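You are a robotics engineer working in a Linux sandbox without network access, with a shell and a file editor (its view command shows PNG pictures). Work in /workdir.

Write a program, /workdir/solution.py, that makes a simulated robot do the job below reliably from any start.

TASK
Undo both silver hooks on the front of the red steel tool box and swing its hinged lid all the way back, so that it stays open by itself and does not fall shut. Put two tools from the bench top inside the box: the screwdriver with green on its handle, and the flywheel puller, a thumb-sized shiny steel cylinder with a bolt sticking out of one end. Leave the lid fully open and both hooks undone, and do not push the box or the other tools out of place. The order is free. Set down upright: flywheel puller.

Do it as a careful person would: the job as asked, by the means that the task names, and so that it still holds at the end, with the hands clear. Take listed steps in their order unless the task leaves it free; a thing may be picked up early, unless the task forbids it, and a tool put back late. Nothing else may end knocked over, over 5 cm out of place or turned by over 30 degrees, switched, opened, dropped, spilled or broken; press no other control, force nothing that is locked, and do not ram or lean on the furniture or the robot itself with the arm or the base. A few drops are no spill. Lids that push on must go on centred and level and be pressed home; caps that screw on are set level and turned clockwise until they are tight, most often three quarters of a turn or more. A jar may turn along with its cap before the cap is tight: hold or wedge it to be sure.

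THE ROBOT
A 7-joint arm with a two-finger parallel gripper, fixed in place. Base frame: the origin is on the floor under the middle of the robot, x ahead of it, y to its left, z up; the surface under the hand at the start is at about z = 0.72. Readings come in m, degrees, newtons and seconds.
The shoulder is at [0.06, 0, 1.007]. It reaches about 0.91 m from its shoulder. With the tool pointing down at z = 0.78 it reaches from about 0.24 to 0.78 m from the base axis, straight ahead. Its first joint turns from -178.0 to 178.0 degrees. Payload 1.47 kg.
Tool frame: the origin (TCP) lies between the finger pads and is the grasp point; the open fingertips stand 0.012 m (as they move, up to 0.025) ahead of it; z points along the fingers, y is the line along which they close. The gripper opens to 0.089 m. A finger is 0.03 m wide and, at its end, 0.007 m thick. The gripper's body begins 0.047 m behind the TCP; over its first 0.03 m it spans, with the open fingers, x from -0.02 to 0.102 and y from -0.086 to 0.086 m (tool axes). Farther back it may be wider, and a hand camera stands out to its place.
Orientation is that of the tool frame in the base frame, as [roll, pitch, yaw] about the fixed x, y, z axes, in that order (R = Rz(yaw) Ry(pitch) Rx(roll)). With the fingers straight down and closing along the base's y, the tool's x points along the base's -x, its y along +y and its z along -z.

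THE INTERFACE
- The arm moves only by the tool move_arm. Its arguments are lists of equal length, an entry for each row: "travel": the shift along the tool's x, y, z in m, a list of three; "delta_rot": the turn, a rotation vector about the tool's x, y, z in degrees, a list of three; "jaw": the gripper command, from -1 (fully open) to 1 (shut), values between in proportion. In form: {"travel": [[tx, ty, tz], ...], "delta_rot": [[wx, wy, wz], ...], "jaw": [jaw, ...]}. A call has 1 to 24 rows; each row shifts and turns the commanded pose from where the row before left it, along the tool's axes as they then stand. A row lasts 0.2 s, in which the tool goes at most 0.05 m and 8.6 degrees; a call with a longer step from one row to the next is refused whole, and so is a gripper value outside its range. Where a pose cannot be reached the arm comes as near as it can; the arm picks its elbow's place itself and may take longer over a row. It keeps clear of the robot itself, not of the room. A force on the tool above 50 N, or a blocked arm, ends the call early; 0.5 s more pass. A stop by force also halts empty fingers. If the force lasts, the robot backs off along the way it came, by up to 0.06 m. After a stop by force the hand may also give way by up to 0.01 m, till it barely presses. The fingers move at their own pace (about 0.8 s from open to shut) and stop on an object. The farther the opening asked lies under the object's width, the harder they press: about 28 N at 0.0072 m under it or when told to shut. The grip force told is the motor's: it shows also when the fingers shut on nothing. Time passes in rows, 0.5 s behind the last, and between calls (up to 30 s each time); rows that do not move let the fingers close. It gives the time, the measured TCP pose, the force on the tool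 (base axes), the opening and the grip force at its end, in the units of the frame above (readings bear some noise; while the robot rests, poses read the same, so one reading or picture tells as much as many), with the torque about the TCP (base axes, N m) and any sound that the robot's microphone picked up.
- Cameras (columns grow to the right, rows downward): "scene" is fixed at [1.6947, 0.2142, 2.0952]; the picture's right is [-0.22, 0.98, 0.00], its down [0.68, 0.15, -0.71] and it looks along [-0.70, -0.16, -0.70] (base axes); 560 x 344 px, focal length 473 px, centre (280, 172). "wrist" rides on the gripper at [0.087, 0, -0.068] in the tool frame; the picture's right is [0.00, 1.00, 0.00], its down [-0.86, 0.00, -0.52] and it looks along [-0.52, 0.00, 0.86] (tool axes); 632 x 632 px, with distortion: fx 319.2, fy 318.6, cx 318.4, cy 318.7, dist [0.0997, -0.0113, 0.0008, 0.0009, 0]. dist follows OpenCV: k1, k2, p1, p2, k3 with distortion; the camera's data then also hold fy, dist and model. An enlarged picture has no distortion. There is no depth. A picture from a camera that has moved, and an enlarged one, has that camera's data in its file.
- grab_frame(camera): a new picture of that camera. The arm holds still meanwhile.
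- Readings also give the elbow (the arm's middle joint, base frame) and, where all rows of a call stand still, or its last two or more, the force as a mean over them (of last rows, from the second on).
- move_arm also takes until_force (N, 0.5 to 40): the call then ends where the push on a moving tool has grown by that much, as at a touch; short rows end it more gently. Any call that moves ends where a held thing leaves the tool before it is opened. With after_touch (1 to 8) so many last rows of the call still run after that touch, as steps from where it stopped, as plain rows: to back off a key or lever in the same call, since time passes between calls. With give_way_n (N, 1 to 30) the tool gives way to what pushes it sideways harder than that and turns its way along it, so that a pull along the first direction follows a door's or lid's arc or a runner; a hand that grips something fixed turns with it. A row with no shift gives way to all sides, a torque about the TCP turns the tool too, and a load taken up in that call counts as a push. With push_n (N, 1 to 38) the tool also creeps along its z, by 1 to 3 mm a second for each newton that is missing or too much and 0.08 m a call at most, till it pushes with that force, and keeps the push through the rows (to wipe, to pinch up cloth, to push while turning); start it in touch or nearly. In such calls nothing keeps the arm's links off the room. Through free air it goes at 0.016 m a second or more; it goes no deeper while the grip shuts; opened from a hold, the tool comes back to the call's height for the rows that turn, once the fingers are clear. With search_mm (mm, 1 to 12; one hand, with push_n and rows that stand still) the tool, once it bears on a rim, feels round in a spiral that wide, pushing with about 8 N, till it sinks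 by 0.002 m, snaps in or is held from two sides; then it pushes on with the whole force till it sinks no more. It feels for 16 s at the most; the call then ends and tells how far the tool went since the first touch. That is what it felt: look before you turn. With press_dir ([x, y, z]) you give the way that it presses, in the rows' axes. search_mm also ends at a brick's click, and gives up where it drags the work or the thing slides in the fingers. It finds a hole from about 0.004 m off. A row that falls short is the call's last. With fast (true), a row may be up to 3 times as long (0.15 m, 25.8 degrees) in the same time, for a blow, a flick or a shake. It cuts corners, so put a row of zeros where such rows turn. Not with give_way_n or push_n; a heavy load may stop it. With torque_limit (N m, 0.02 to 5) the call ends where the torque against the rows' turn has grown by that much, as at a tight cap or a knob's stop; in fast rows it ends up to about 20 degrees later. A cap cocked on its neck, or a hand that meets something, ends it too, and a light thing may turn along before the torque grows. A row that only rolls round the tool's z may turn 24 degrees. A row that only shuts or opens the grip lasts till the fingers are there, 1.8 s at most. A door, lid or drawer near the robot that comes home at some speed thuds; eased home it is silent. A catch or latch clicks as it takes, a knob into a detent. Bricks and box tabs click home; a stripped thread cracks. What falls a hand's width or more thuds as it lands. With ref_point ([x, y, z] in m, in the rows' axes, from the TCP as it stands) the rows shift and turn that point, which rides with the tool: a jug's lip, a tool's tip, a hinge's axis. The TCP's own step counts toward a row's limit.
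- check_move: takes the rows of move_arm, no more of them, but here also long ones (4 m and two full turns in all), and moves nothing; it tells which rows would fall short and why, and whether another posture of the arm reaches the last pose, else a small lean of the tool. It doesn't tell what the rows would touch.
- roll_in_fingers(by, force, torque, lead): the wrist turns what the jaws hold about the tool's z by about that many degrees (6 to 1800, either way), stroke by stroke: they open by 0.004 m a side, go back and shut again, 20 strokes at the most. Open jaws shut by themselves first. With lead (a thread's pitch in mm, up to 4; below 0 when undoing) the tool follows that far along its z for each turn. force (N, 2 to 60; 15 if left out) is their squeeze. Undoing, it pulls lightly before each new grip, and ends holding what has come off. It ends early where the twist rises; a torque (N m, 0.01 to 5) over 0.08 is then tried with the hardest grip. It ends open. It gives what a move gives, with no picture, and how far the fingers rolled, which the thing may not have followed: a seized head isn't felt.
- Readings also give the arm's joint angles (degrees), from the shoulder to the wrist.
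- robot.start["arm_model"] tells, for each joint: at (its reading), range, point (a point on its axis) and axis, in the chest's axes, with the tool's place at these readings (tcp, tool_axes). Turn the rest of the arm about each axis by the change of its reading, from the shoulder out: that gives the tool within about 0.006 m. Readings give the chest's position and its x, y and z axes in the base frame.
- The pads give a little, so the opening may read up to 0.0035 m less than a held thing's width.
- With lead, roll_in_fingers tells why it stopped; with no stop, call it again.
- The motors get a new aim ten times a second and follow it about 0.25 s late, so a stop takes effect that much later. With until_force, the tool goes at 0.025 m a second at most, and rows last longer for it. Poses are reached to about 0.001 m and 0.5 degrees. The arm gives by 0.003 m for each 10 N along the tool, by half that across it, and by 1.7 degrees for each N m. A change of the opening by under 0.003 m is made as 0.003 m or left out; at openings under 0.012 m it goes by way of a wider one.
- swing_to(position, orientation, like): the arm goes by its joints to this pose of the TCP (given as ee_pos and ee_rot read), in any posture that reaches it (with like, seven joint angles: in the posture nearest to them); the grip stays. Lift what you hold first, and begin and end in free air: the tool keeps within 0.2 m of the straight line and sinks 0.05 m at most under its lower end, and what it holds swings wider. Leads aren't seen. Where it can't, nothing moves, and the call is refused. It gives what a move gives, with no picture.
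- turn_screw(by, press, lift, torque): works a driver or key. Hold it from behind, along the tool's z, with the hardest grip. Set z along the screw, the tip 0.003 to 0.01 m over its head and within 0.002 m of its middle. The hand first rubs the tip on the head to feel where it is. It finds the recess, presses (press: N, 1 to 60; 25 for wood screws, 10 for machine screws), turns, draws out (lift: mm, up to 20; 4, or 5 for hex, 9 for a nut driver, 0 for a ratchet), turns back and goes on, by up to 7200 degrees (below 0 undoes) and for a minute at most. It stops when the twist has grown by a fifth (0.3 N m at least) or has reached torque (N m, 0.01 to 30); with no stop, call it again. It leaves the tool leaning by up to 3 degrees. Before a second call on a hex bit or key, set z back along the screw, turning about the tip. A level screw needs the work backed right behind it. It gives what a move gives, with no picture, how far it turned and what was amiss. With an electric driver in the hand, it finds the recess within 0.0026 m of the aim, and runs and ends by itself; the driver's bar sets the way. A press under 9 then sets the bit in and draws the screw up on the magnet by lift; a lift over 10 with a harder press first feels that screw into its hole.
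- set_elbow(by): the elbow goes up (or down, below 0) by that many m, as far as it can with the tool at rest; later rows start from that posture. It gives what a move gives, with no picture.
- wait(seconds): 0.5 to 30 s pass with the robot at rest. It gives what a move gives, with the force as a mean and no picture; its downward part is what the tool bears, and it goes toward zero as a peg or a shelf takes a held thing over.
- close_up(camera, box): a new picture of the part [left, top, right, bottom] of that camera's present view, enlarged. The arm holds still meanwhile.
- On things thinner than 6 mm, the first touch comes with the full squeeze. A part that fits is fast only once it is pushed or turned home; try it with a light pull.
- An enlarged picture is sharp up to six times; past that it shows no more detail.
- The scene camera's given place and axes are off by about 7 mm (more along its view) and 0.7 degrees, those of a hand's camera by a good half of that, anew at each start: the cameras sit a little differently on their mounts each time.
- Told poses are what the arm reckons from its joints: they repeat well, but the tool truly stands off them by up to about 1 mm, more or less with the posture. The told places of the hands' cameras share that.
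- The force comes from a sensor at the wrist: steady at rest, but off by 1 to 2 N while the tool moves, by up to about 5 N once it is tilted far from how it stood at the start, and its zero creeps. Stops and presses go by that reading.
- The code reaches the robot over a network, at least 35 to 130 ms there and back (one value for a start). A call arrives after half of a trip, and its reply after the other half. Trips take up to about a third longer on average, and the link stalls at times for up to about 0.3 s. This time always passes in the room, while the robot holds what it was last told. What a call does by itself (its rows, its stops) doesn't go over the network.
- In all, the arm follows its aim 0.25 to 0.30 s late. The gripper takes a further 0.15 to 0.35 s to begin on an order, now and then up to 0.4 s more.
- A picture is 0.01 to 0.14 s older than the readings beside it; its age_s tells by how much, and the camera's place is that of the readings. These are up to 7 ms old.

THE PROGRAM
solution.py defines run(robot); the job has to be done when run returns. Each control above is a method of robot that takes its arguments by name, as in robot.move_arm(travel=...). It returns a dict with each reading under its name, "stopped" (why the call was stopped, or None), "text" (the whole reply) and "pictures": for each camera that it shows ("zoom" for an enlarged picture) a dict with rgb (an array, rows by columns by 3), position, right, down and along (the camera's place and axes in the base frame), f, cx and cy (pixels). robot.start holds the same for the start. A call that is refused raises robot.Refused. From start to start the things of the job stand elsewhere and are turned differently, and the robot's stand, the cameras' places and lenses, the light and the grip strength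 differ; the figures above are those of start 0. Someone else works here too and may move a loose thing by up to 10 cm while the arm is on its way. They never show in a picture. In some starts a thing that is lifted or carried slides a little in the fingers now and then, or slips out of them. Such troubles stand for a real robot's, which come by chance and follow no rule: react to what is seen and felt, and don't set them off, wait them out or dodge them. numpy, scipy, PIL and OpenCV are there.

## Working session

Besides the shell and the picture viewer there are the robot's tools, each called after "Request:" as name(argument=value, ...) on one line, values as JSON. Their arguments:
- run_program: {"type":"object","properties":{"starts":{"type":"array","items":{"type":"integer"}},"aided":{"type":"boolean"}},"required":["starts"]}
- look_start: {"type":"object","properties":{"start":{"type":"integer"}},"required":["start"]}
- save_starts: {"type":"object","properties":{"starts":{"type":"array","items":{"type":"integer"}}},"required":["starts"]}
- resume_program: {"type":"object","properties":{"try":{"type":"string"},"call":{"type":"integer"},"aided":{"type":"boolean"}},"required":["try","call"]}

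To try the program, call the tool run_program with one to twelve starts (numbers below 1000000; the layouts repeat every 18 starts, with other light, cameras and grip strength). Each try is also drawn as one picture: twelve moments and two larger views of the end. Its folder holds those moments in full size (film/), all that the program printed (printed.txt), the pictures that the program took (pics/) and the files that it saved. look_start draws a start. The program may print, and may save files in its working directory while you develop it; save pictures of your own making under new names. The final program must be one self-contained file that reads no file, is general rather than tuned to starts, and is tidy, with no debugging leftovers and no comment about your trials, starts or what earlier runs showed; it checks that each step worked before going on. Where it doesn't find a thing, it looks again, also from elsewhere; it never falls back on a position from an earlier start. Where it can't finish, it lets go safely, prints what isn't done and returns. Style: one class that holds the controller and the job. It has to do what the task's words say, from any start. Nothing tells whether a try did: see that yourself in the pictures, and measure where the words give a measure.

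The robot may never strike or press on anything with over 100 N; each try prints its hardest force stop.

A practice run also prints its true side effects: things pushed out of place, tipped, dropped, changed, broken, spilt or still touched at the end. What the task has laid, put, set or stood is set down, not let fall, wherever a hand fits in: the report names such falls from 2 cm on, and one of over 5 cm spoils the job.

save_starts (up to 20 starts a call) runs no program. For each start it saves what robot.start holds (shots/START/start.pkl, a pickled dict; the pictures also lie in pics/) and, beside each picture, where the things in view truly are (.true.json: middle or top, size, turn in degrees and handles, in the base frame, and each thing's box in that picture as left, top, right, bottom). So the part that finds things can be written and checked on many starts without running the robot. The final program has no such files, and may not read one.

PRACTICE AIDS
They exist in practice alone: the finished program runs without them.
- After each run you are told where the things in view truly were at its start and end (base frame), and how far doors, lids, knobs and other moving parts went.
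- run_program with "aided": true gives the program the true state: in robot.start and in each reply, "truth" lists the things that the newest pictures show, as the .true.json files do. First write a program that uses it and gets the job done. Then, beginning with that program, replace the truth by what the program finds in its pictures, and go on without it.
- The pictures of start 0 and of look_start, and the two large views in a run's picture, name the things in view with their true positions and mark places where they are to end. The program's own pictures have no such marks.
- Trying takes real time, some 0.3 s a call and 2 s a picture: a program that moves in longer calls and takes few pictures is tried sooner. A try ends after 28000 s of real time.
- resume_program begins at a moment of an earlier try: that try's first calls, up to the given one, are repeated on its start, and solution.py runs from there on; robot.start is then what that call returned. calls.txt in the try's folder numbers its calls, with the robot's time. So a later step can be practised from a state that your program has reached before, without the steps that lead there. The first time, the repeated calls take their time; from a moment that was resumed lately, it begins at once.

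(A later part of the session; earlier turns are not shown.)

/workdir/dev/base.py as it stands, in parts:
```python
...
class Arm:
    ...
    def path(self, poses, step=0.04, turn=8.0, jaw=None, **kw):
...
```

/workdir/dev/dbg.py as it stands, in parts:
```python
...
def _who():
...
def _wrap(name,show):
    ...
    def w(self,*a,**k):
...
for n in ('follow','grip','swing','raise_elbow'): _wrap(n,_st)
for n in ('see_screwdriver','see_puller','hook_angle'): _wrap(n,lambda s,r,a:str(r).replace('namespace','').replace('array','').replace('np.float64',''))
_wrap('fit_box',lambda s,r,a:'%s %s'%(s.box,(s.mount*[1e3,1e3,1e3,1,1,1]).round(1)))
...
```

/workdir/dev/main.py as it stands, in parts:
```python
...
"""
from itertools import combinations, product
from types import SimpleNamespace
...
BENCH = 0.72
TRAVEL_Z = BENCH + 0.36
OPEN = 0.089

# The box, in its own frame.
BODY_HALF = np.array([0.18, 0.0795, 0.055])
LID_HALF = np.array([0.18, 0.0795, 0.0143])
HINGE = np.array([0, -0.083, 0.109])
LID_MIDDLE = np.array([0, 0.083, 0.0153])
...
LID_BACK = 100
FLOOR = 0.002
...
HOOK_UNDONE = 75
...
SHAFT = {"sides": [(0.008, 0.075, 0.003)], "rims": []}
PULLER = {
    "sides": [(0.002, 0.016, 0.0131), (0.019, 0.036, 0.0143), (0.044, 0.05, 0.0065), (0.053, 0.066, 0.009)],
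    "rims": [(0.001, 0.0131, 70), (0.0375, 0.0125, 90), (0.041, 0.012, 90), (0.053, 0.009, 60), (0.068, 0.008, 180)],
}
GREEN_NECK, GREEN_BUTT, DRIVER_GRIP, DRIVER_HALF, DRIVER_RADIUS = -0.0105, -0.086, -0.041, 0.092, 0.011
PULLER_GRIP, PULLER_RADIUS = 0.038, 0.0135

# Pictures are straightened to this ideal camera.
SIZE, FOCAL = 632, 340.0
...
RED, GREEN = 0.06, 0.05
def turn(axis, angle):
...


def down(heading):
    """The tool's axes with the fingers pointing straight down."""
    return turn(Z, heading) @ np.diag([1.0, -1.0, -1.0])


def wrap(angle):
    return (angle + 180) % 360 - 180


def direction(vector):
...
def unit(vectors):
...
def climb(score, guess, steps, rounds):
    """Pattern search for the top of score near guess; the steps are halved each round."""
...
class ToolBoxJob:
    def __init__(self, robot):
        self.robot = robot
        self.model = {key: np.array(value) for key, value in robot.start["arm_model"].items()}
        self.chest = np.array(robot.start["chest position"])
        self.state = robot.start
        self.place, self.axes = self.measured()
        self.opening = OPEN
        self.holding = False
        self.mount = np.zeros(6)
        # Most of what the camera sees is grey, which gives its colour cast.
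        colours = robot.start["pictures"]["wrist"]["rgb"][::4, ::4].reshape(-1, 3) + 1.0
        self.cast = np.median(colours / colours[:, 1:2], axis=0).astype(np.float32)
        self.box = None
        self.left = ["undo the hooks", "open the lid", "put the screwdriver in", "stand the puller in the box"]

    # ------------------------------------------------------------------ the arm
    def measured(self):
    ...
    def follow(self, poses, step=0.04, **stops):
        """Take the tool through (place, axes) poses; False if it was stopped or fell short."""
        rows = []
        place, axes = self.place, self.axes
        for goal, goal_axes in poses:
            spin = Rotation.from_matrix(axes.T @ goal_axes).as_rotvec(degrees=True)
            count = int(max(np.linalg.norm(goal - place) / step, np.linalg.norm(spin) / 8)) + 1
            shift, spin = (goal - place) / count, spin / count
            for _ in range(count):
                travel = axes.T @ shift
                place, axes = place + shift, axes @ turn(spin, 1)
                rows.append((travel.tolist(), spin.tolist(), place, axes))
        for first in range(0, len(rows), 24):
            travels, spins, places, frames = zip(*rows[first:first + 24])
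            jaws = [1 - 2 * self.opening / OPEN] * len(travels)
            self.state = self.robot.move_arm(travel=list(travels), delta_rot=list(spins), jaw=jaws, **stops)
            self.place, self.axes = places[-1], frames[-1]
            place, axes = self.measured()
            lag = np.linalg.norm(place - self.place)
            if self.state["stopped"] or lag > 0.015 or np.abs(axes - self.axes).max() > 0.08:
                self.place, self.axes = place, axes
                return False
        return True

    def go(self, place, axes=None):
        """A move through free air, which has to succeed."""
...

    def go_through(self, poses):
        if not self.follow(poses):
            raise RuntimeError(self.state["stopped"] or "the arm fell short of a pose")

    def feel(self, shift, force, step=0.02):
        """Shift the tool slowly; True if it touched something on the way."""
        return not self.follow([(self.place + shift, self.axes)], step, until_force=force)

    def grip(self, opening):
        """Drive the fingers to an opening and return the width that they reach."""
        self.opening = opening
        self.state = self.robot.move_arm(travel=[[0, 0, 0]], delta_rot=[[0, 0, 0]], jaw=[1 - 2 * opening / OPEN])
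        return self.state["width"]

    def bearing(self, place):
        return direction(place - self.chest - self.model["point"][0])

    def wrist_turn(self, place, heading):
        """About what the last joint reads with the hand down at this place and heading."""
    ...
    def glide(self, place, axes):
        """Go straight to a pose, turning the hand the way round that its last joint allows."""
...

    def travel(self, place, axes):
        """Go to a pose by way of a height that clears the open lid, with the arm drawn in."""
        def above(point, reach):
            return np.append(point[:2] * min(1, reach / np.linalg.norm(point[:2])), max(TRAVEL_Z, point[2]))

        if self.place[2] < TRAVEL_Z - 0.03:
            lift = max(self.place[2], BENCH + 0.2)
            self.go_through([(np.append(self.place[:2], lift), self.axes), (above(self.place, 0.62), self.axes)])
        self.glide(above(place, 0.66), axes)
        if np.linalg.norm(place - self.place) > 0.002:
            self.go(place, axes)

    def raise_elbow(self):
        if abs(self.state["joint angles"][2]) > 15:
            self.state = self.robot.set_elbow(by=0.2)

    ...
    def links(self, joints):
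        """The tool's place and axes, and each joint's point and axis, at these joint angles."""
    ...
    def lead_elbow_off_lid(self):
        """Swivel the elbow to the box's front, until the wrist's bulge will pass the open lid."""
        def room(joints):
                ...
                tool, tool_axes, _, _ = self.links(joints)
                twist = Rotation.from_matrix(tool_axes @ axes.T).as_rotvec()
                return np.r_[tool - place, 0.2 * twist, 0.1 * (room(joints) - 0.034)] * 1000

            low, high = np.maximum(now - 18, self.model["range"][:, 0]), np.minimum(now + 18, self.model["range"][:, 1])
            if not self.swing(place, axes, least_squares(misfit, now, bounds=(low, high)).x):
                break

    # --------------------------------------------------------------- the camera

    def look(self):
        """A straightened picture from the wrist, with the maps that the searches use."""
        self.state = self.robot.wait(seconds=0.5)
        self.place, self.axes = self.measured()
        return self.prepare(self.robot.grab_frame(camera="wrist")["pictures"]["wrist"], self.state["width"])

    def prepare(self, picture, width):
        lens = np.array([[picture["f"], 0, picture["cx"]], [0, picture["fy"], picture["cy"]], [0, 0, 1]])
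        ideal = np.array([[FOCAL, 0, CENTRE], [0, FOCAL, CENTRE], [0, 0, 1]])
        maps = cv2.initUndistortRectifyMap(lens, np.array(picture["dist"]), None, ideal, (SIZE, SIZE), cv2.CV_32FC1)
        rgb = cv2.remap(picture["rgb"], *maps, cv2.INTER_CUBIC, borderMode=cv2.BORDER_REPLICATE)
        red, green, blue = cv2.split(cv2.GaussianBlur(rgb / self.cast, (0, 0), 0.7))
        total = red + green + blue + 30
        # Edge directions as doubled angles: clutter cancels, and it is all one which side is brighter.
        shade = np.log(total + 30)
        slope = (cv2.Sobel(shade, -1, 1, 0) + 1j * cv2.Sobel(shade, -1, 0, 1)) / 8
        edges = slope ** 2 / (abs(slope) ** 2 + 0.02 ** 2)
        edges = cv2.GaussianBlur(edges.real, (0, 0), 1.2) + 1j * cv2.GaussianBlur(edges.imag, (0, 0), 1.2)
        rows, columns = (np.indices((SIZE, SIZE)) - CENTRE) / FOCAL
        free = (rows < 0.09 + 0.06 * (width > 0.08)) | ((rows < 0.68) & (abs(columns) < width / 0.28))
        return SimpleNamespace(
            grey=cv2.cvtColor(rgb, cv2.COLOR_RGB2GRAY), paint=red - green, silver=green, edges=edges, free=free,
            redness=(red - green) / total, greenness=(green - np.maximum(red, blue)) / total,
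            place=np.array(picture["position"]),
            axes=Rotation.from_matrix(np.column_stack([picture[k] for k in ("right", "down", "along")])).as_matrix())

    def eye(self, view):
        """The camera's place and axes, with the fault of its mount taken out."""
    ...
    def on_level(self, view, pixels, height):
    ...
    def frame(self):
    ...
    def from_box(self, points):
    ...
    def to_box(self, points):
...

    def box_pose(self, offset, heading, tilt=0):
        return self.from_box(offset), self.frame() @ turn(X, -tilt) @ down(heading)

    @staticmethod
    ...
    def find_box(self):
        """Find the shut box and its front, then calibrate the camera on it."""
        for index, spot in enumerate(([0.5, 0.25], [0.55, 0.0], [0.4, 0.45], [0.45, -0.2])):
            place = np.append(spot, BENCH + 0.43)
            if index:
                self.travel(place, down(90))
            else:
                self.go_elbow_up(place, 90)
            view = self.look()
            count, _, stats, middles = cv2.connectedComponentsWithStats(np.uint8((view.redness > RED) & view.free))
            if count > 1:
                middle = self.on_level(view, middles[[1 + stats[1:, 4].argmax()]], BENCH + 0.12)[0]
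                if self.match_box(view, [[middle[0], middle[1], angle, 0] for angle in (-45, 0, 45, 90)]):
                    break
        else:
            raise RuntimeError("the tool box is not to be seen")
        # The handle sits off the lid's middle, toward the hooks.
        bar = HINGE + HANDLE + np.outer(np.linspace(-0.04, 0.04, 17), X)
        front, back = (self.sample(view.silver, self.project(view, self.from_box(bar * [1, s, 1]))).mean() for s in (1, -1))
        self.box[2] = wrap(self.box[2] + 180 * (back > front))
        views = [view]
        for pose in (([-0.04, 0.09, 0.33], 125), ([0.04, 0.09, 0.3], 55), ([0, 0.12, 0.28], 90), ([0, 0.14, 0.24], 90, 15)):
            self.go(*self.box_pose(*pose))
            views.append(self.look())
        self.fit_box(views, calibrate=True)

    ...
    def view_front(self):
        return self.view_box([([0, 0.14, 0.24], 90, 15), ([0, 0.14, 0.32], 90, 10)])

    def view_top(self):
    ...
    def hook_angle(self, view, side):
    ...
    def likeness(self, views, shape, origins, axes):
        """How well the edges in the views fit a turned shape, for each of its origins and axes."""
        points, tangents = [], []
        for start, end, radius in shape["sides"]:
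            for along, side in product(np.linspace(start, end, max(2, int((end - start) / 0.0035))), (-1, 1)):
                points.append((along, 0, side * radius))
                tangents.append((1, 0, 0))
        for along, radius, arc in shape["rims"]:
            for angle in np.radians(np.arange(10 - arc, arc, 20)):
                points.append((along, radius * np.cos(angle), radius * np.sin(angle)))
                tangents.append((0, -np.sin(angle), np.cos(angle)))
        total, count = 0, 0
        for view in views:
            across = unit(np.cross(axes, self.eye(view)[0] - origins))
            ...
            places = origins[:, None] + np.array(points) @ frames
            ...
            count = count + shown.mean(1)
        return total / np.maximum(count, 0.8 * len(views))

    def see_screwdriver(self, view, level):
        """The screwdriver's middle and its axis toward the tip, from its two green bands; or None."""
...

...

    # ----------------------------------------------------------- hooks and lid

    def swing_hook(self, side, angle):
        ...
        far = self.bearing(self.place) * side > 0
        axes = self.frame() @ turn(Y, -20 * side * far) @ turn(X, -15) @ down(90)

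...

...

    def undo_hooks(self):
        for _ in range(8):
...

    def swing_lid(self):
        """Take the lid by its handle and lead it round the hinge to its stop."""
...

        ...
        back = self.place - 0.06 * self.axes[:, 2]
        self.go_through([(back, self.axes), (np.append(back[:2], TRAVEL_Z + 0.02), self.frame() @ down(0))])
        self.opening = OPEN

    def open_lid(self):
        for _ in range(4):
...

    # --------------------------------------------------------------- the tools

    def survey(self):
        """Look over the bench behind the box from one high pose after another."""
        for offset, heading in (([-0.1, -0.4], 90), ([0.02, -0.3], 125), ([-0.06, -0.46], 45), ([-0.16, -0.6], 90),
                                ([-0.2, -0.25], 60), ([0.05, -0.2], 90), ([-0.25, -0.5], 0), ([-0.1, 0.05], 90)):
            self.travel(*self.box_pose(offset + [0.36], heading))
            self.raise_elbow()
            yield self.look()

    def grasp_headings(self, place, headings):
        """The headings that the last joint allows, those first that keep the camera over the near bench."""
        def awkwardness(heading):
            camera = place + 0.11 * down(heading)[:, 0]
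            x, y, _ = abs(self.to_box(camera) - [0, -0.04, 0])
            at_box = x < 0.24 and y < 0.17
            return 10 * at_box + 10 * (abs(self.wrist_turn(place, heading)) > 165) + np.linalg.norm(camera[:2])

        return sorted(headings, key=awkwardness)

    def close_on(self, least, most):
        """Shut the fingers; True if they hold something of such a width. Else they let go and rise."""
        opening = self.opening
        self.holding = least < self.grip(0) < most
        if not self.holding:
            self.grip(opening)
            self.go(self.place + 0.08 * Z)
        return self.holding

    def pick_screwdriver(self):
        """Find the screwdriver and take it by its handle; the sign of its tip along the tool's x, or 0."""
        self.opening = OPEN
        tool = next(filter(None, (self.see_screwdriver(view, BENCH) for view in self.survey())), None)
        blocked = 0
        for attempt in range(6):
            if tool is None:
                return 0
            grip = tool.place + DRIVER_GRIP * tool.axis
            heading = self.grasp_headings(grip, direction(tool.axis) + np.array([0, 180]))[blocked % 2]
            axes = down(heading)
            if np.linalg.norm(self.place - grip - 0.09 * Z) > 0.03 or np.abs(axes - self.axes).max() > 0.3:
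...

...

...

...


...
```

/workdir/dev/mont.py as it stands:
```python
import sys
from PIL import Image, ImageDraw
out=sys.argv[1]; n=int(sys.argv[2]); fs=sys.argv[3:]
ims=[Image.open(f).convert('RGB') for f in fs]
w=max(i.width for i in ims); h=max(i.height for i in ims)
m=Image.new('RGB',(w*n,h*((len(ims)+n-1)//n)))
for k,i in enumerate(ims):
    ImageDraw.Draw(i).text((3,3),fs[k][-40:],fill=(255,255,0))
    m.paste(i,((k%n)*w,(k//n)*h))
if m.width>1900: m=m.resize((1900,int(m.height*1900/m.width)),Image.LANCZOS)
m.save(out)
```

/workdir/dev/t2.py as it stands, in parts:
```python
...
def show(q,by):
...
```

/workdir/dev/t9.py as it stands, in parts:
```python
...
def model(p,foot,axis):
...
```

View /tmp/m.png

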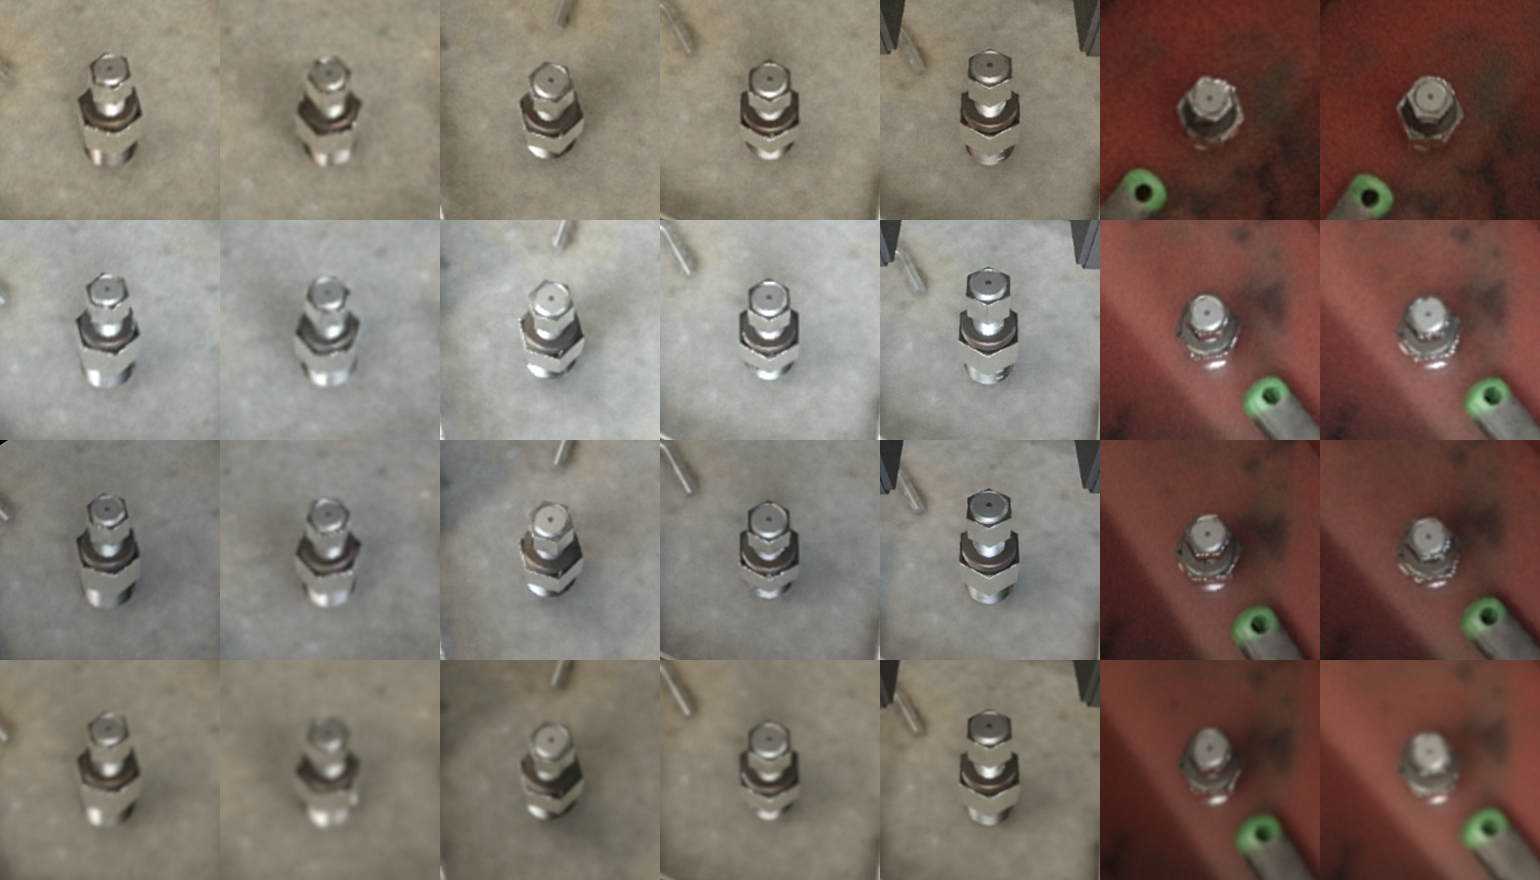

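```bash
cd /workdir && python3 dev/mont.py /tmp/m.png 3 runs/008_start5/pics/020_zoom.png runs/008_start5/pics/024_zoom.png runs/008_start5/pics/029_zoom.png; cat runs/008_start5/pics/020_zoom.json; cat runs/008_start5/pics/019_wrist.json; sed -n 17,22p runs/008_start5/calls.txt
```

```text
{"position": [0.6315, -0.0811, 0.9587], "right": [0.8649, 0.502, 0.0017], "down": [0.4285, -0.7401, 0.5184], "along": [0.2614, -0.4476, -0.8551], "f": 1687.6, "cx": 318.3, "cy": 549.9, "age_s": 0.043}{"position": [0.6315, -0.0811, 0.9587], "right": [0.8649, 0.502, 0.0017], "down": [0.4285, -0.7401, 0.5183], "along": [0.2614, -0.4476, -0.8552], "f": 319.2, "cx": 318.4, "cy": 318.7, "fy": 318.6, "dist": [0.0997, -0.0113, 0.0008, 0.0009, 0], "model": "radial", "age_s": 0.03}17 23.4 s close_up
18 24.9 s move_arm
19 26.0 s wait
20 26.1 s grab_frame
21 26.1 s close_up
22 28.1 s move_arm
```

View /tmp/m.png

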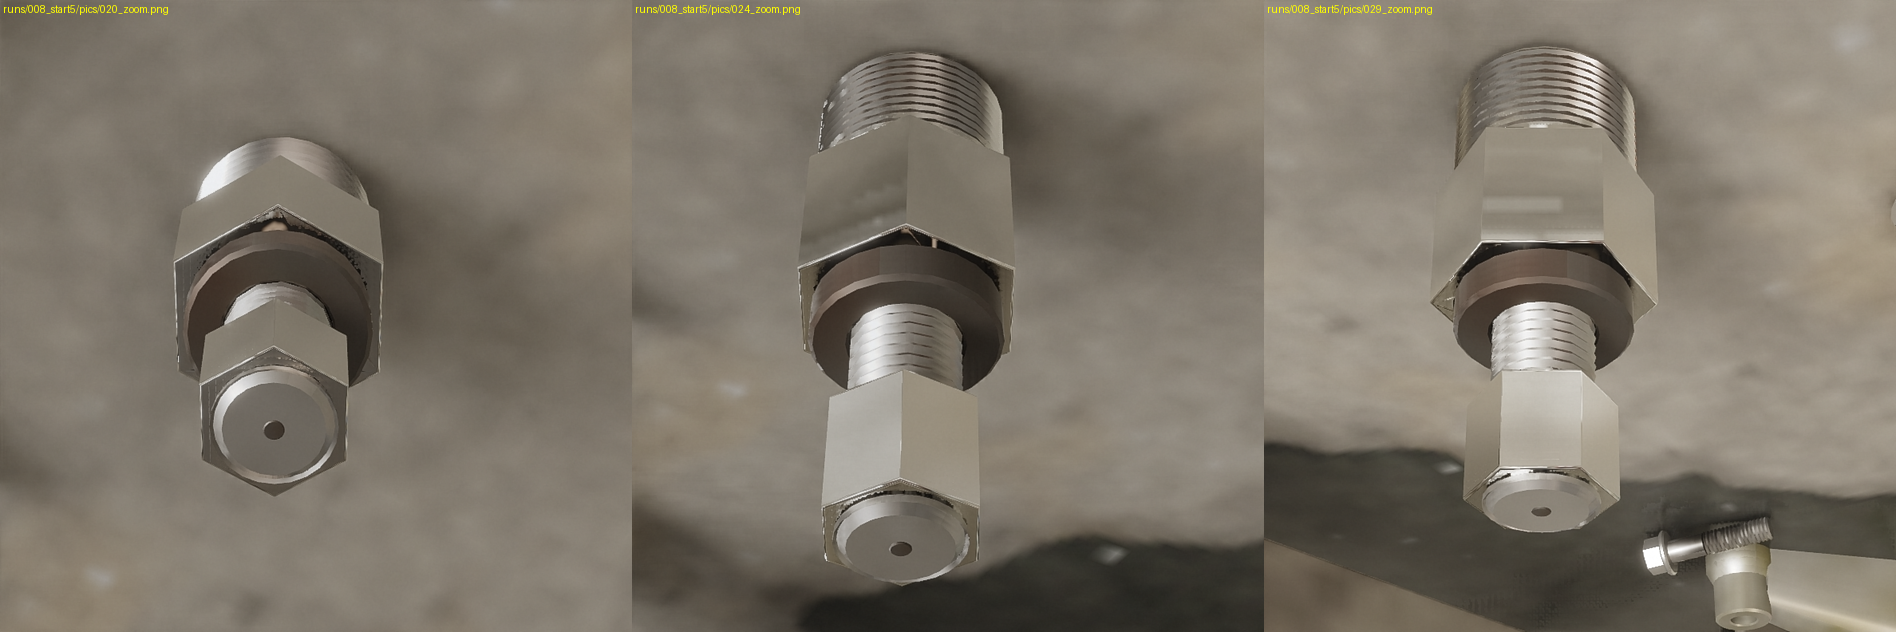

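```bash
cd /workdir && cp dev/main.py dev/main_v1.py && python3 - <<'E'
s=open('dev/main.py').read()
def rep(a,b):
    global s
    assert s.count(a)==1,(s.count(a),a)
    s=s.replace(a,b)
def between(a,b,new):
    global s
    i=s.index(a); k=s.index(b,i) if b else len(s)
    s=s[:i]+new+s[k:]
rep('from itertools import combinations, product','from collections import Counter\nfrom functools import partial\nfrom itertools import combinations, product')
rep('OPEN = 0.089\n','''OPEN = 0.089
TRIES = 5

# The corners of the camera and of the hand's body, in the tool frame.
HAND = np.array([[0.102, 0, -0.047], [0.102, 0, -0.11], [-0.07, 0, -0.1], [-0.07, 0, -0.14]])
''')
between('def down(heading)','def wrap','''def down(heading, pitch=0):
    """The tool's axes with the fingers pointing down; a pitch lifts the camera's side."""
    return turn(Z, heading) @ np.diag([1.0, -1.0, -1.0]) @ turn(Y, pitch)


''')
rep('''        self.holding = False
        self.mount''','''        self.load = None
        self.mount''')
rep('''        self.chest = np.array(robot.start["chest position"])
''','''        self.chest = np.array(robot.start["chest position"])
        self.shoulder = self.chest + self.model["point"][0]
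''')
rep('''        self.left = ["undo the hooks", "open the lid", "put the screwdriver in", "stand the puller in the box"]
''','''        self.last_seen = {}
        self.inside = {}
''')
rep('''    def feel(self, shift, force, step=0.02):''','''    def creep(self, place, axes):
        """A slow move near other things, which has to succeed without a touch."""
        self.go_through([(place, axes)], until_force=8)

    def feel(self, shift, force, step=0.02):''')
rep('''    def go_through(self, poses):
        if not self.follow(poses):''','''    def go_through(self, poses, **stops):
        if not self.follow(poses, **stops):''')
rep('''        self.opening = opening
        self.state = self.robot.move_arm(travel=[[0, 0, 0]], delta_rot=[[0, 0, 0]], jaw=[1 - 2 * opening / OPEN])''','''        self.opening = min(opening, OPEN)
        self.state = self.robot.move_arm(travel=[[0, 0, 0]], delta_rot=[[0, 0, 0]], jaw=[1 - 2 * self.opening / OPEN])''')
rep('''        return direction(place - self.chest - self.model["point"][0])
''','''        return direction(place - self.shoulder)

    def drawn_in(self, place):
        """The place nearest to this one that the hand easily reaches pointing down."""
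        out = (place - self.shoulder) * [1, 1, 0]
        reach = 0.076 + np.sqrt(0.61 ** 2 - (place[2] + 0.247 - self.shoulder[2]) ** 2)
        return place - out * max(0, 1 - reach / np.linalg.norm(out))

    def reaching(self, place, heading):
        """The tool's axes for a place on the bench: down, or leaning as far as the reach asks."""
        lean = np.degrees(np.arcsin(min(np.linalg.norm(place - self.drawn_in(place)) / 0.25, 0.5)))
        return turn(turn(Z, self.bearing(place)) @ Y, -lean) @ down(heading)
''')
between('    def travel(self','    def raise_elbow','''    def rise(self):
        """Go up to a height that clears the open lid."""
        if self.place[2] < TRAVEL_Z - 0.01:
            heights = (max(self.place[2], BENCH + 0.2), TRAVEL_Z)
            self.go_through([(self.drawn_in(np.append(self.place[:2], z)), self.axes) for z in heights])

    def travel(self, place, axes):
        """Go to a pose by way of a height that clears the open lid."""
        self.rise()
        self.glide(self.drawn_in(np.append(place[:2], max(TRAVEL_Z, place[2]))), axes)
        self.raise_elbow()
        if np.linalg.norm(place - self.place) > 0.002:
            self.creep(place, axes)

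''')
between('        place, axes = self.place, self.axes\n        for _ in range(8):','    # --------------------------------------------------------------- the camera','''        def swivelled(joints, by):
            def misfit(rest):
                tool, tool_axes, _, _ = self.links(np.r_[joints[0] + by, rest])
                return np.r_[tool - place, 0.2 * Rotation.from_matrix(tool_axes @ axes.T).as_rotvec()]

            return np.r_[joints[0] + by, least_squares(misfit, joints[1:] - by * np.eye(6)[1], x_scale=100).x]

        place, axes = self.place, self.axes
        for _ in range(6):
            now = np.array(self.state["joint angles"], float)
            if room(now) > 0.028 or not self.swing(place, axes, max((swivelled(now, by) for by in (-15, 15)), key=room)):
                break

''')
rep('''        free = (rows < 0.09 + 0.06 * (width > 0.08)) | ((rows < 0.68) & (abs(columns) < width / 0.28))
''','''        free = (rows < 0.09 + 0.06 * (width > 0.08)) | ((rows < 0.68) & (abs(columns) < width / 0.28))
        free &= (np.minimum(*maps) > 2) & (np.maximum(*maps) < SIZE - 3)
''')
rep('''    def box_pose(self, offset, heading, tilt=0):
        return self.from_box(offset), self.frame() @ turn(X, -tilt) @ down(heading)
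''','''    def box_pose(self, offset, heading, pitch=0):
        return self.from_box(offset), self.frame() @ down(heading, pitch)

    def in_box(self, place):
        return (abs(self.to_box(place)) < BODY_HALF)[:2].all()
''')
rep('([0, 0.14, 0.24], 90, 15)):','([0, 0.14, 0.24], 90, -15)):')
rep('[([0, 0.14, 0.24], 90, 15), ([0, 0.14, 0.32], 90, 10)]','[([0, 0.14, 0.24], 90, -15), ([0, 0.14, 0.32], 90, -10), ([0, 0.12, 0.4], 90)]')
rep('turn(X, -15) @ down(90)','down(90, -15)')
rep('''        return total / np.maximum(count, 0.8 * len(views))''','''        return total / np.maximum(count, 0.8 * len(views))''')
between('    def see_screwdriver','    # ----------------------------------------------------------- hooks and lid','''    def see_screwdriver(self, views, around, span):
        """The likely screwdrivers within span of a place, best first, from their two green bands."""
        found = []
        for view in views:
            _, _, stats, middles = cv2.connectedComponentsWithStats(np.uint8((view.greenness > GREEN) & view.free))
            spots = self.on_level(view, middles[1:], BENCH + DRIVER_RADIUS)
            areas = stats[1:, 4] * (np.linalg.norm(spots - view.place, axis=1) / FOCAL) ** 2
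            for neck, butt in product(spots[(areas > 3e-5) & (areas < 1.2e-3)], repeat=2):
                if abs(np.linalg.norm(neck - butt) - (GREEN_NECK - GREEN_BUTT)) < 0.014:
                    axis = unit(neck - butt)
                    middle = neck - GREEN_NECK * axis
                    aside = np.outer(np.linspace(-0.003, 0.003, 7), np.cross(Z, axis))
                    found.append(SimpleNamespace(
                        name="screwdriver", score=self.likeness([view], SHAFT, middle + aside, axis).max(),
                        place=middle + DRIVER_GRIP * axis + 0.0175 * Z, axis=axis, widths=(0.018, 0.028),
                        ends=middle + np.outer((-DRIVER_HALF, DRIVER_HALF), axis)))
        found = [tool for tool in found if tool.score > 0.15 and np.linalg.norm((tool.place - around)[:2]) < span]
        return sorted(found, key=lambda tool: -tool.score)

    def see_puller(self, views, around, span):
        """The likely pullers within span of a place, best first."""
        steps = np.arange(-span, span + 1e-6, 0.003)
        feet = np.array([(around[0] + x, around[1] + y, BENCH) for x in steps for y in steps if np.hypot(x, y) < span])
        scores = self.likeness(views, PULLER, feet, Z)
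        found = []
        while len(found) < 3 and scores.max() > 0.15:
            guess = feet[scores.argmax()]
            scores[np.linalg.norm(feet - guess, axis=1) < 0.03] = 0
            shift, score = climb(lambda xy: self.likeness(views, PULLER, guess[None] + [*xy, 0], Z)[0], [0, 0], [0.001] * 2, 2)
            foot = guess + [*shift, 0]
            found.append(SimpleNamespace(
                name="puller", score=score, place=foot + PULLER_GRIP * Z, axis=Z, widths=(0.024, 0.033), ends=foot[None]))
        return sorted(found, key=lambda tool: -tool.score)

''')
between('    def undo_hooks','    def swing_lid','')
between('    def open_lid',None,'''    # --------------------------------------------------------------- the tools

    def headings(self, tool):
        """The headings for taking a tool, those first that keep the camera over the near bench."""
        def awkwardness(heading):
            camera = tool.place + 0.11 * down(heading)[:, 0]
            x, y, _ = abs(self.to_box(camera) - [0, -0.04, 0])
            at_box = x < 0.24 and y < 0.17
            return 10 * at_box + 10 * (abs(self.wrist_turn(tool.place, heading)) > 165) + np.linalg.norm(camera[:2])

        if tool.axis[2] > 0.9:
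            return sorted(self.box[2] + np.arange(0, 360, 60), key=awkwardness)
        return sorted(direction(tool.axis) + np.array([0, 180]), key=awkwardness)

    def sightings(self, name, see):
        """Where a tool may be: first where it last was, then what views from high over the bench show."""
        if name in self.last_seen:
            yield self.last_seen.pop(name)
        views, tried = [], []
        for offset, heading in SURVEY:
            self.travel(*self.box_pose(offset + [0.36], heading))
            views.append(self.look())
            if name == "screwdriver" or len(views) > 2:
                for tool in see(views[-3:], self.place, 0.38):
                    if all(np.linalg.norm(tool.place - place) > 0.03 for place in tried):
                        tried.append(tool.place)
                        yield tool

    def examine(self, guess, see):
        """Look from two sides, close over a sighting; the tool that is there or near by, or None."""
        heading, views = self.headings(guess)[0], []
        for side in (heading - 45 * np.sign(self.wrist_turn(guess.place, heading)), heading):
            place = self.drawn_in(np.append(guess.place[:2], BENCH + 0.21) + 0.015 * down(side)[:, 0])
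            if views:
                self.creep(place, down(side))
            else:
                self.travel(place, down(side))
            views.append(self.look())
        return next((tool for tool in see(views, guess.place, 0.14) if tool.score > 0.27), None)

    def find(self, name, see):
        for guess in self.sightings(name, see):
            tool = self.examine(guess, see)
            if tool and np.linalg.norm(tool.place - guess.place) > 0.02:
                tool = self.examine(tool, see)
            if tool:
                self.last_seen[name] = tool
                return tool
        raise RuntimeError(f"the {name} is not to be seen")

    def take(self, tool, see, heading):
        """Close in on a tool, looking again on the way, and shut the fingers on it; False if that fails."""
        axes = self.reaching(tool.place, heading)
        if abs(wrap(direction(self.axes[:, 0]) - heading)) > 30:
            self.travel(tool.place - 0.16 * axes[:, 2], axes)
        self.opening = 0.055
        self.creep(tool.place - 0.08 * axes[:, 2], axes)
        seen = next(iter(see([self.look()], tool.place, 0.015)), None)
        if seen is None or seen.score < 0.27 or seen.axis @ tool.axis < 0.97:
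            return False
        if seen.axis[2] < 0.9:
            axes = self.reaching(seen.place, heading + wrap(direction(seen.axis) - direction(tool.axis)))
        self.go(seen.place - 0.07 * axes[:, 2], axes)
        if not self.feel(0.07 * axes[:, 2], 5):
            near = next(iter(see([self.look()], seen.place, 0.03)), seen)
            if np.linalg.norm(near.place - seen.place) < 0.008 and tool.widths[0] < self.grip(0) < tool.widths[1]:
                self.load = SimpleNamespace(tool=seen, place=self.place, axes=self.axes)
                return True
        self.grip(0.055)
        self.go(self.place - 0.08 * axes[:, 2])
        return False

    def pick(self, name, see):
        """Find a tool and lift it off the bench."""
        for attempt in range(4):
            tool = self.find(name, see)
            headings = self.headings(tool)
            if self.take(tool, see, headings[attempt // 2]):
                self.go(self.place + 0.1 * Z)
                return
            self.opening = OPEN
        raise RuntimeError(f"the fingers get no hold of the {name}")

    def holding(self):
        return self.load is not None and self.state["width"] > 0.008

    def set_down(self, place, axes):
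        """Lower the load from over this pose until it stands, and let go of it."""
        for force in (4, 8):
            self.feel(place - 0.015 * Z - self.place, force, 0.006)
            if self.place[2] < place[2] + 0.005:
                break
        if not self.holding() or self.place[2] > place[2] + 0.035:
            raise RuntimeError(f"the {self.load.tool.name} was not set down")
        self.grip(self.state["width"] + 0.013)
        self.load = None
        self.go(self.place - 0.14 * axes[:, 2])

    def spot_in_box(self, axes):
        """Where along the box the load goes: to an end, as far as the hand fits, and off the other tool."""
        load = self.load
        points = np.vstack([HAND, (load.tool.ends - load.place) @ load.axes]) @ axes.T @ self.frame()[:, 0]
        spots = np.linspace(-BODY_HALF[0] - points.min(), BODY_HALF[0] - 0.02 - points.max(), 20)
        if load.tool.name == "screwdriver":
            return spots[-1]
        others = [self.to_box(point)[:2] for tool in self.inside.values() for point in np.linspace(*tool.ends[[0, -1]])]
        return max(spots, key=lambda x: min([0.03] + [np.linalg.norm(other - [x, 0]) for other in others]))

    def put_in_box(self, name, see):
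        """Fetch a tool and set it down on the box's middle line, lying or standing as it was."""
        self.pick(name, see)
        self.travel(*self.box_pose([0, 0.03, 0.38], 90))
        self.view_top()
        if not self.holding() or self.box[3] < LID_BACK - 4:
            raise RuntimeError(f"the {name} can't be put in")
        up = self.load.axes[2]
        axes = self.frame() @ down(0, np.degrees(np.arctan2(up[0], -up[2])))
        place = self.from_box([self.spot_in_box(axes), 0, FLOOR + self.load.place[2] - BENCH])
        self.travel(place + 0.13 * Z, axes)
        self.lead_elbow_off_lid()
        self.set_down(place, axes)
        self.last_seen.pop(name)
        self.withdraw()

    def withdraw(self):
        """Put back what is still held, and bring the open hand high over the box."""
        self.state = self.robot.wait(seconds=0.5)
        self.place, self.axes = self.measured()
        if self.holding():
            self.travel(self.load.place + 0.06 * Z, self.load.axes)
            self.set_down(self.load.place, self.load.axes)
        self.load = None
        self.rise()
        self.opening = OPEN
        self.travel(*self.box_pose([0, 0.03, 0.38], 90))

    # ------------------------------------------------------------------ the job

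    def inspect(self):
        """Look the box over. Gives what is left to do, each with its step if that can be taken now."""
        left = {}
        view = self.view_front()
        for side, name in ((-1, "right"), (1, "left")):
            angle = self.hook_angle(view, side)
            if angle < HOOK_UNDONE:
                left[f"undo the {name} hook"] = partial(self.swing_hook, side, angle)
        is_open = self.box[3] > LID_BACK - 4
        if not is_open:
            left["swing the lid back"] = None if left else self.swing_lid
        views = []
        for pose in (([0.05, -0.02, 0.36], 130), ([-0.05, -0.02, 0.36], 50)) if is_open else ():
            self.go(*self.box_pose(*pose))
            views.append(self.look())
        for name, see in (("screwdriver", self.see_screwdriver), ("puller", self.see_puller)):
            found = [tool for tool in see(views, self.from_box([0, 0, 0]), 0.19) if self.in_box(tool.place)] if views else []
            if found and found[0].score > 0.27 and name in self.put:
                self.inside[name] = found[0]
            else:
                self.inside.pop(name, None)
                left[f"put the {name} into the box"] = partial(self.put_in_box, name, see) if is_open else None
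        return left

    def do_job(self):
        """Look, take the next step and look again, until nothing is left or nothing more can be done."""
        left, tries = ["the whole job"], Counter()
        try:
            self.find_box()
            while True:
                left = self.inspect()
                task = next((task for task, step in left.items() if step and tries[task] < TRIES), None)
                if task is None:
                    break
                tries[task] += 1
                try:
                    left[task]()
                except (RuntimeError, self.robot.Refused) as trouble:
                    print(f"Trying to {task}: {trouble}")
                    self.withdraw()
        except (RuntimeError, self.robot.Refused) as trouble:
            print(f"Stopped: {trouble}")
        print("Not done: " + "; ".join(left) if left else "Done.")


def run(robot):
    ToolBoxJob(robot).do_job()
''')
rep('''        self.inside = {}
''','''        self.inside = {}
        self.put = set()
''')
rep('''        self.last_seen.pop(name)
        self.withdraw()''','''        self.last_seen.pop(name)
        self.put.add(name)
        self.withdraw()''')
rep('''# Pictures are straightened''','''# Poses for looking over the bench: place in the box frame and heading.
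SURVEY = [([-0.1, -0.4], 90), ([0.02, -0.3], 125), ([0.03, -0.3], 60), ([-0.2, -0.3], 60), ([-0.16, -0.55], 90),
          ([-0.22, -0.5], 20), ([-0.15, -0.2], 130), ([-0.1, 0.05], 90)]

# Pictures are straightened''')
rep("self.go_through([(back, self.axes), (np.append(back[:2], TRAVEL_Z + 0.02), self.frame() @ down(0))])\n        self.opening = OPEN\n","self.go_through([(back, self.axes), (np.append(back[:2], TRAVEL_Z + 0.02), self.frame() @ down(0))])\n        self.withdraw()\n")
open('dev/main.py','w').write(s)
d=open('dev/dbg.py').read()
d=d.replace("for n in ('see_screwdriver','see_puller','hook_angle'): _wrap(n,lambda s,r,a:str(r).replace('namespace','').replace('array','').replace('np.float64',''))",
"for n in ('see_screwdriver','see_puller'): _wrap(n,lambda s,r,a:'span %s '%a[2]+' '.join('%s ax%s s%.2f;'%(t.place,t.axis.round(2),t.score) for t in r[:3])+' [%s]'%_who())\n_wrap('hook_angle',lambda s,r,a:r)")
open('dev/dbg.py','w').write(d)
E
cat dev/main.py dev/dbg.py > solution.py; python3 -m pyflakes dev/main.py 2>&1 | head; python3 - <<'E'
import sys; sys.path.insert(0,'/workdir/dev')
import os; os.chdir('/workdir')
from off import *
j=ToolBoxJob(R); j.box=np.array([.55,.11,0,100])
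for q in ([3,1,11,129,-1,50,14],[9,16,3,111,-1,52,12],[10,-8,5,137,0,50,14]):
    j.state={'joint angles':q}; j.place,j.axes=j.links(np.array(q,float))[:2]
    def swing(p,a,q):
        pl,_,P,L=j.links(q); print(q.round(),round(np.linalg.norm(pl-p),4),round((P[5]-.08*L[5]-pl)[1]+.112,3)); j.state={'joint angles':q}; return True
    j.swing=swing; j.lead_elbow_off_lid(); print()
E
```

```text
python3.13: No module named pyflakes
[ 18.   1.  -4. 129.  -1.  50.  14.] 0.0 0.018
[ 33.   1. -19. 129.  -0.  50.  13.] 0.0 0.018
[ 48.   1. -34. 129.   0.  50.  13.] 0.0 0.019
[ 63.   1. -49. 129.   1.  50.  13.] 0.0 0.019
[ 78.   2. -64. 129.   2.  50.  12.] 0.0 0.02
[ 93.   5. -80. 129.   6.  50.   9.] 0.0 0.023

[ 24.  16. -13. 111.   5.  52.   8.] 0.0 0.021
[ 39.  18. -30. 111.  11.  53.   3.] 0.0 0.026
[ 54.  22. -47. 110.  20.  54.  -3.] 0.0 0.034

[ -5.  -8.  20. 137.   3.  50.  12.] 0.0 0.019
[-20. -10.  34. 137.   6.  50.   9.] 0.0 0.022
[-35. -12.  49. 137.  11.  51.   5.] 0.0 0.026
[-50. -18.  63. 136.  19.  52.  -1.] 0.0 0.034
```

```bash
cd /workdir && python3 - <<'E'
s=open('dev/main.py').read()
a='''            if room(now) > 0.028 or not self.swing(place, axes, max((swivelled(now, by) for by in (-15, 15)), key=room)):
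                break
'''
b='''            best = max((swivelled(now, by) for by in (-15, 15)), key=room)
            if room(now) > min(0.028, room(best) - 0.001) or not self.swing(place, axes, best):
                break
'''
assert a in s
open('dev/main.py','w').write(s.replace(a,b))
E
cat dev/main.py dev/dbg.py > solution.py
cat > dev/summ.py <<'E'
import sys,glob,re
for d in sorted(glob.glob('runs/'+sys.argv[1]+'*_start*')):
    s=int(d.split('start')[1]); L=open(d+'/log.txt').read().splitlines(); out=[]
    for key in ('see_screwdriver','see_puller'):
        for l in L:
            if l.startswith(key):
                sc=re.findall(r's0\.(\d\d);',l); w=re.search(r'\[([a-z_]+)[<\]][^\[]*$',l)
                out.append((w.group(1)[:1] if w else '?')+('/'.join(sc[:2]) or '-'))
        out.append('|')
    ev=[l[:12]+re.sub(r'.* w0\.\d* ','',l)[:70] for l in L if re.search(r'w0\.\d+ \S',l) or (' False ' in l and not ('changed by as much' in l and re.search('feel<(swing_hook|set_down)',l)) and l.startswith(('follow','swing')))]
    print(s,'L%d'%(s%18),'v%d'%sum(l.startswith('VIEW') for l in L),' '.join(out),ev,open(d+'/printed.txt').read().strip()[-200:])
E
```

```text
(no output)
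```

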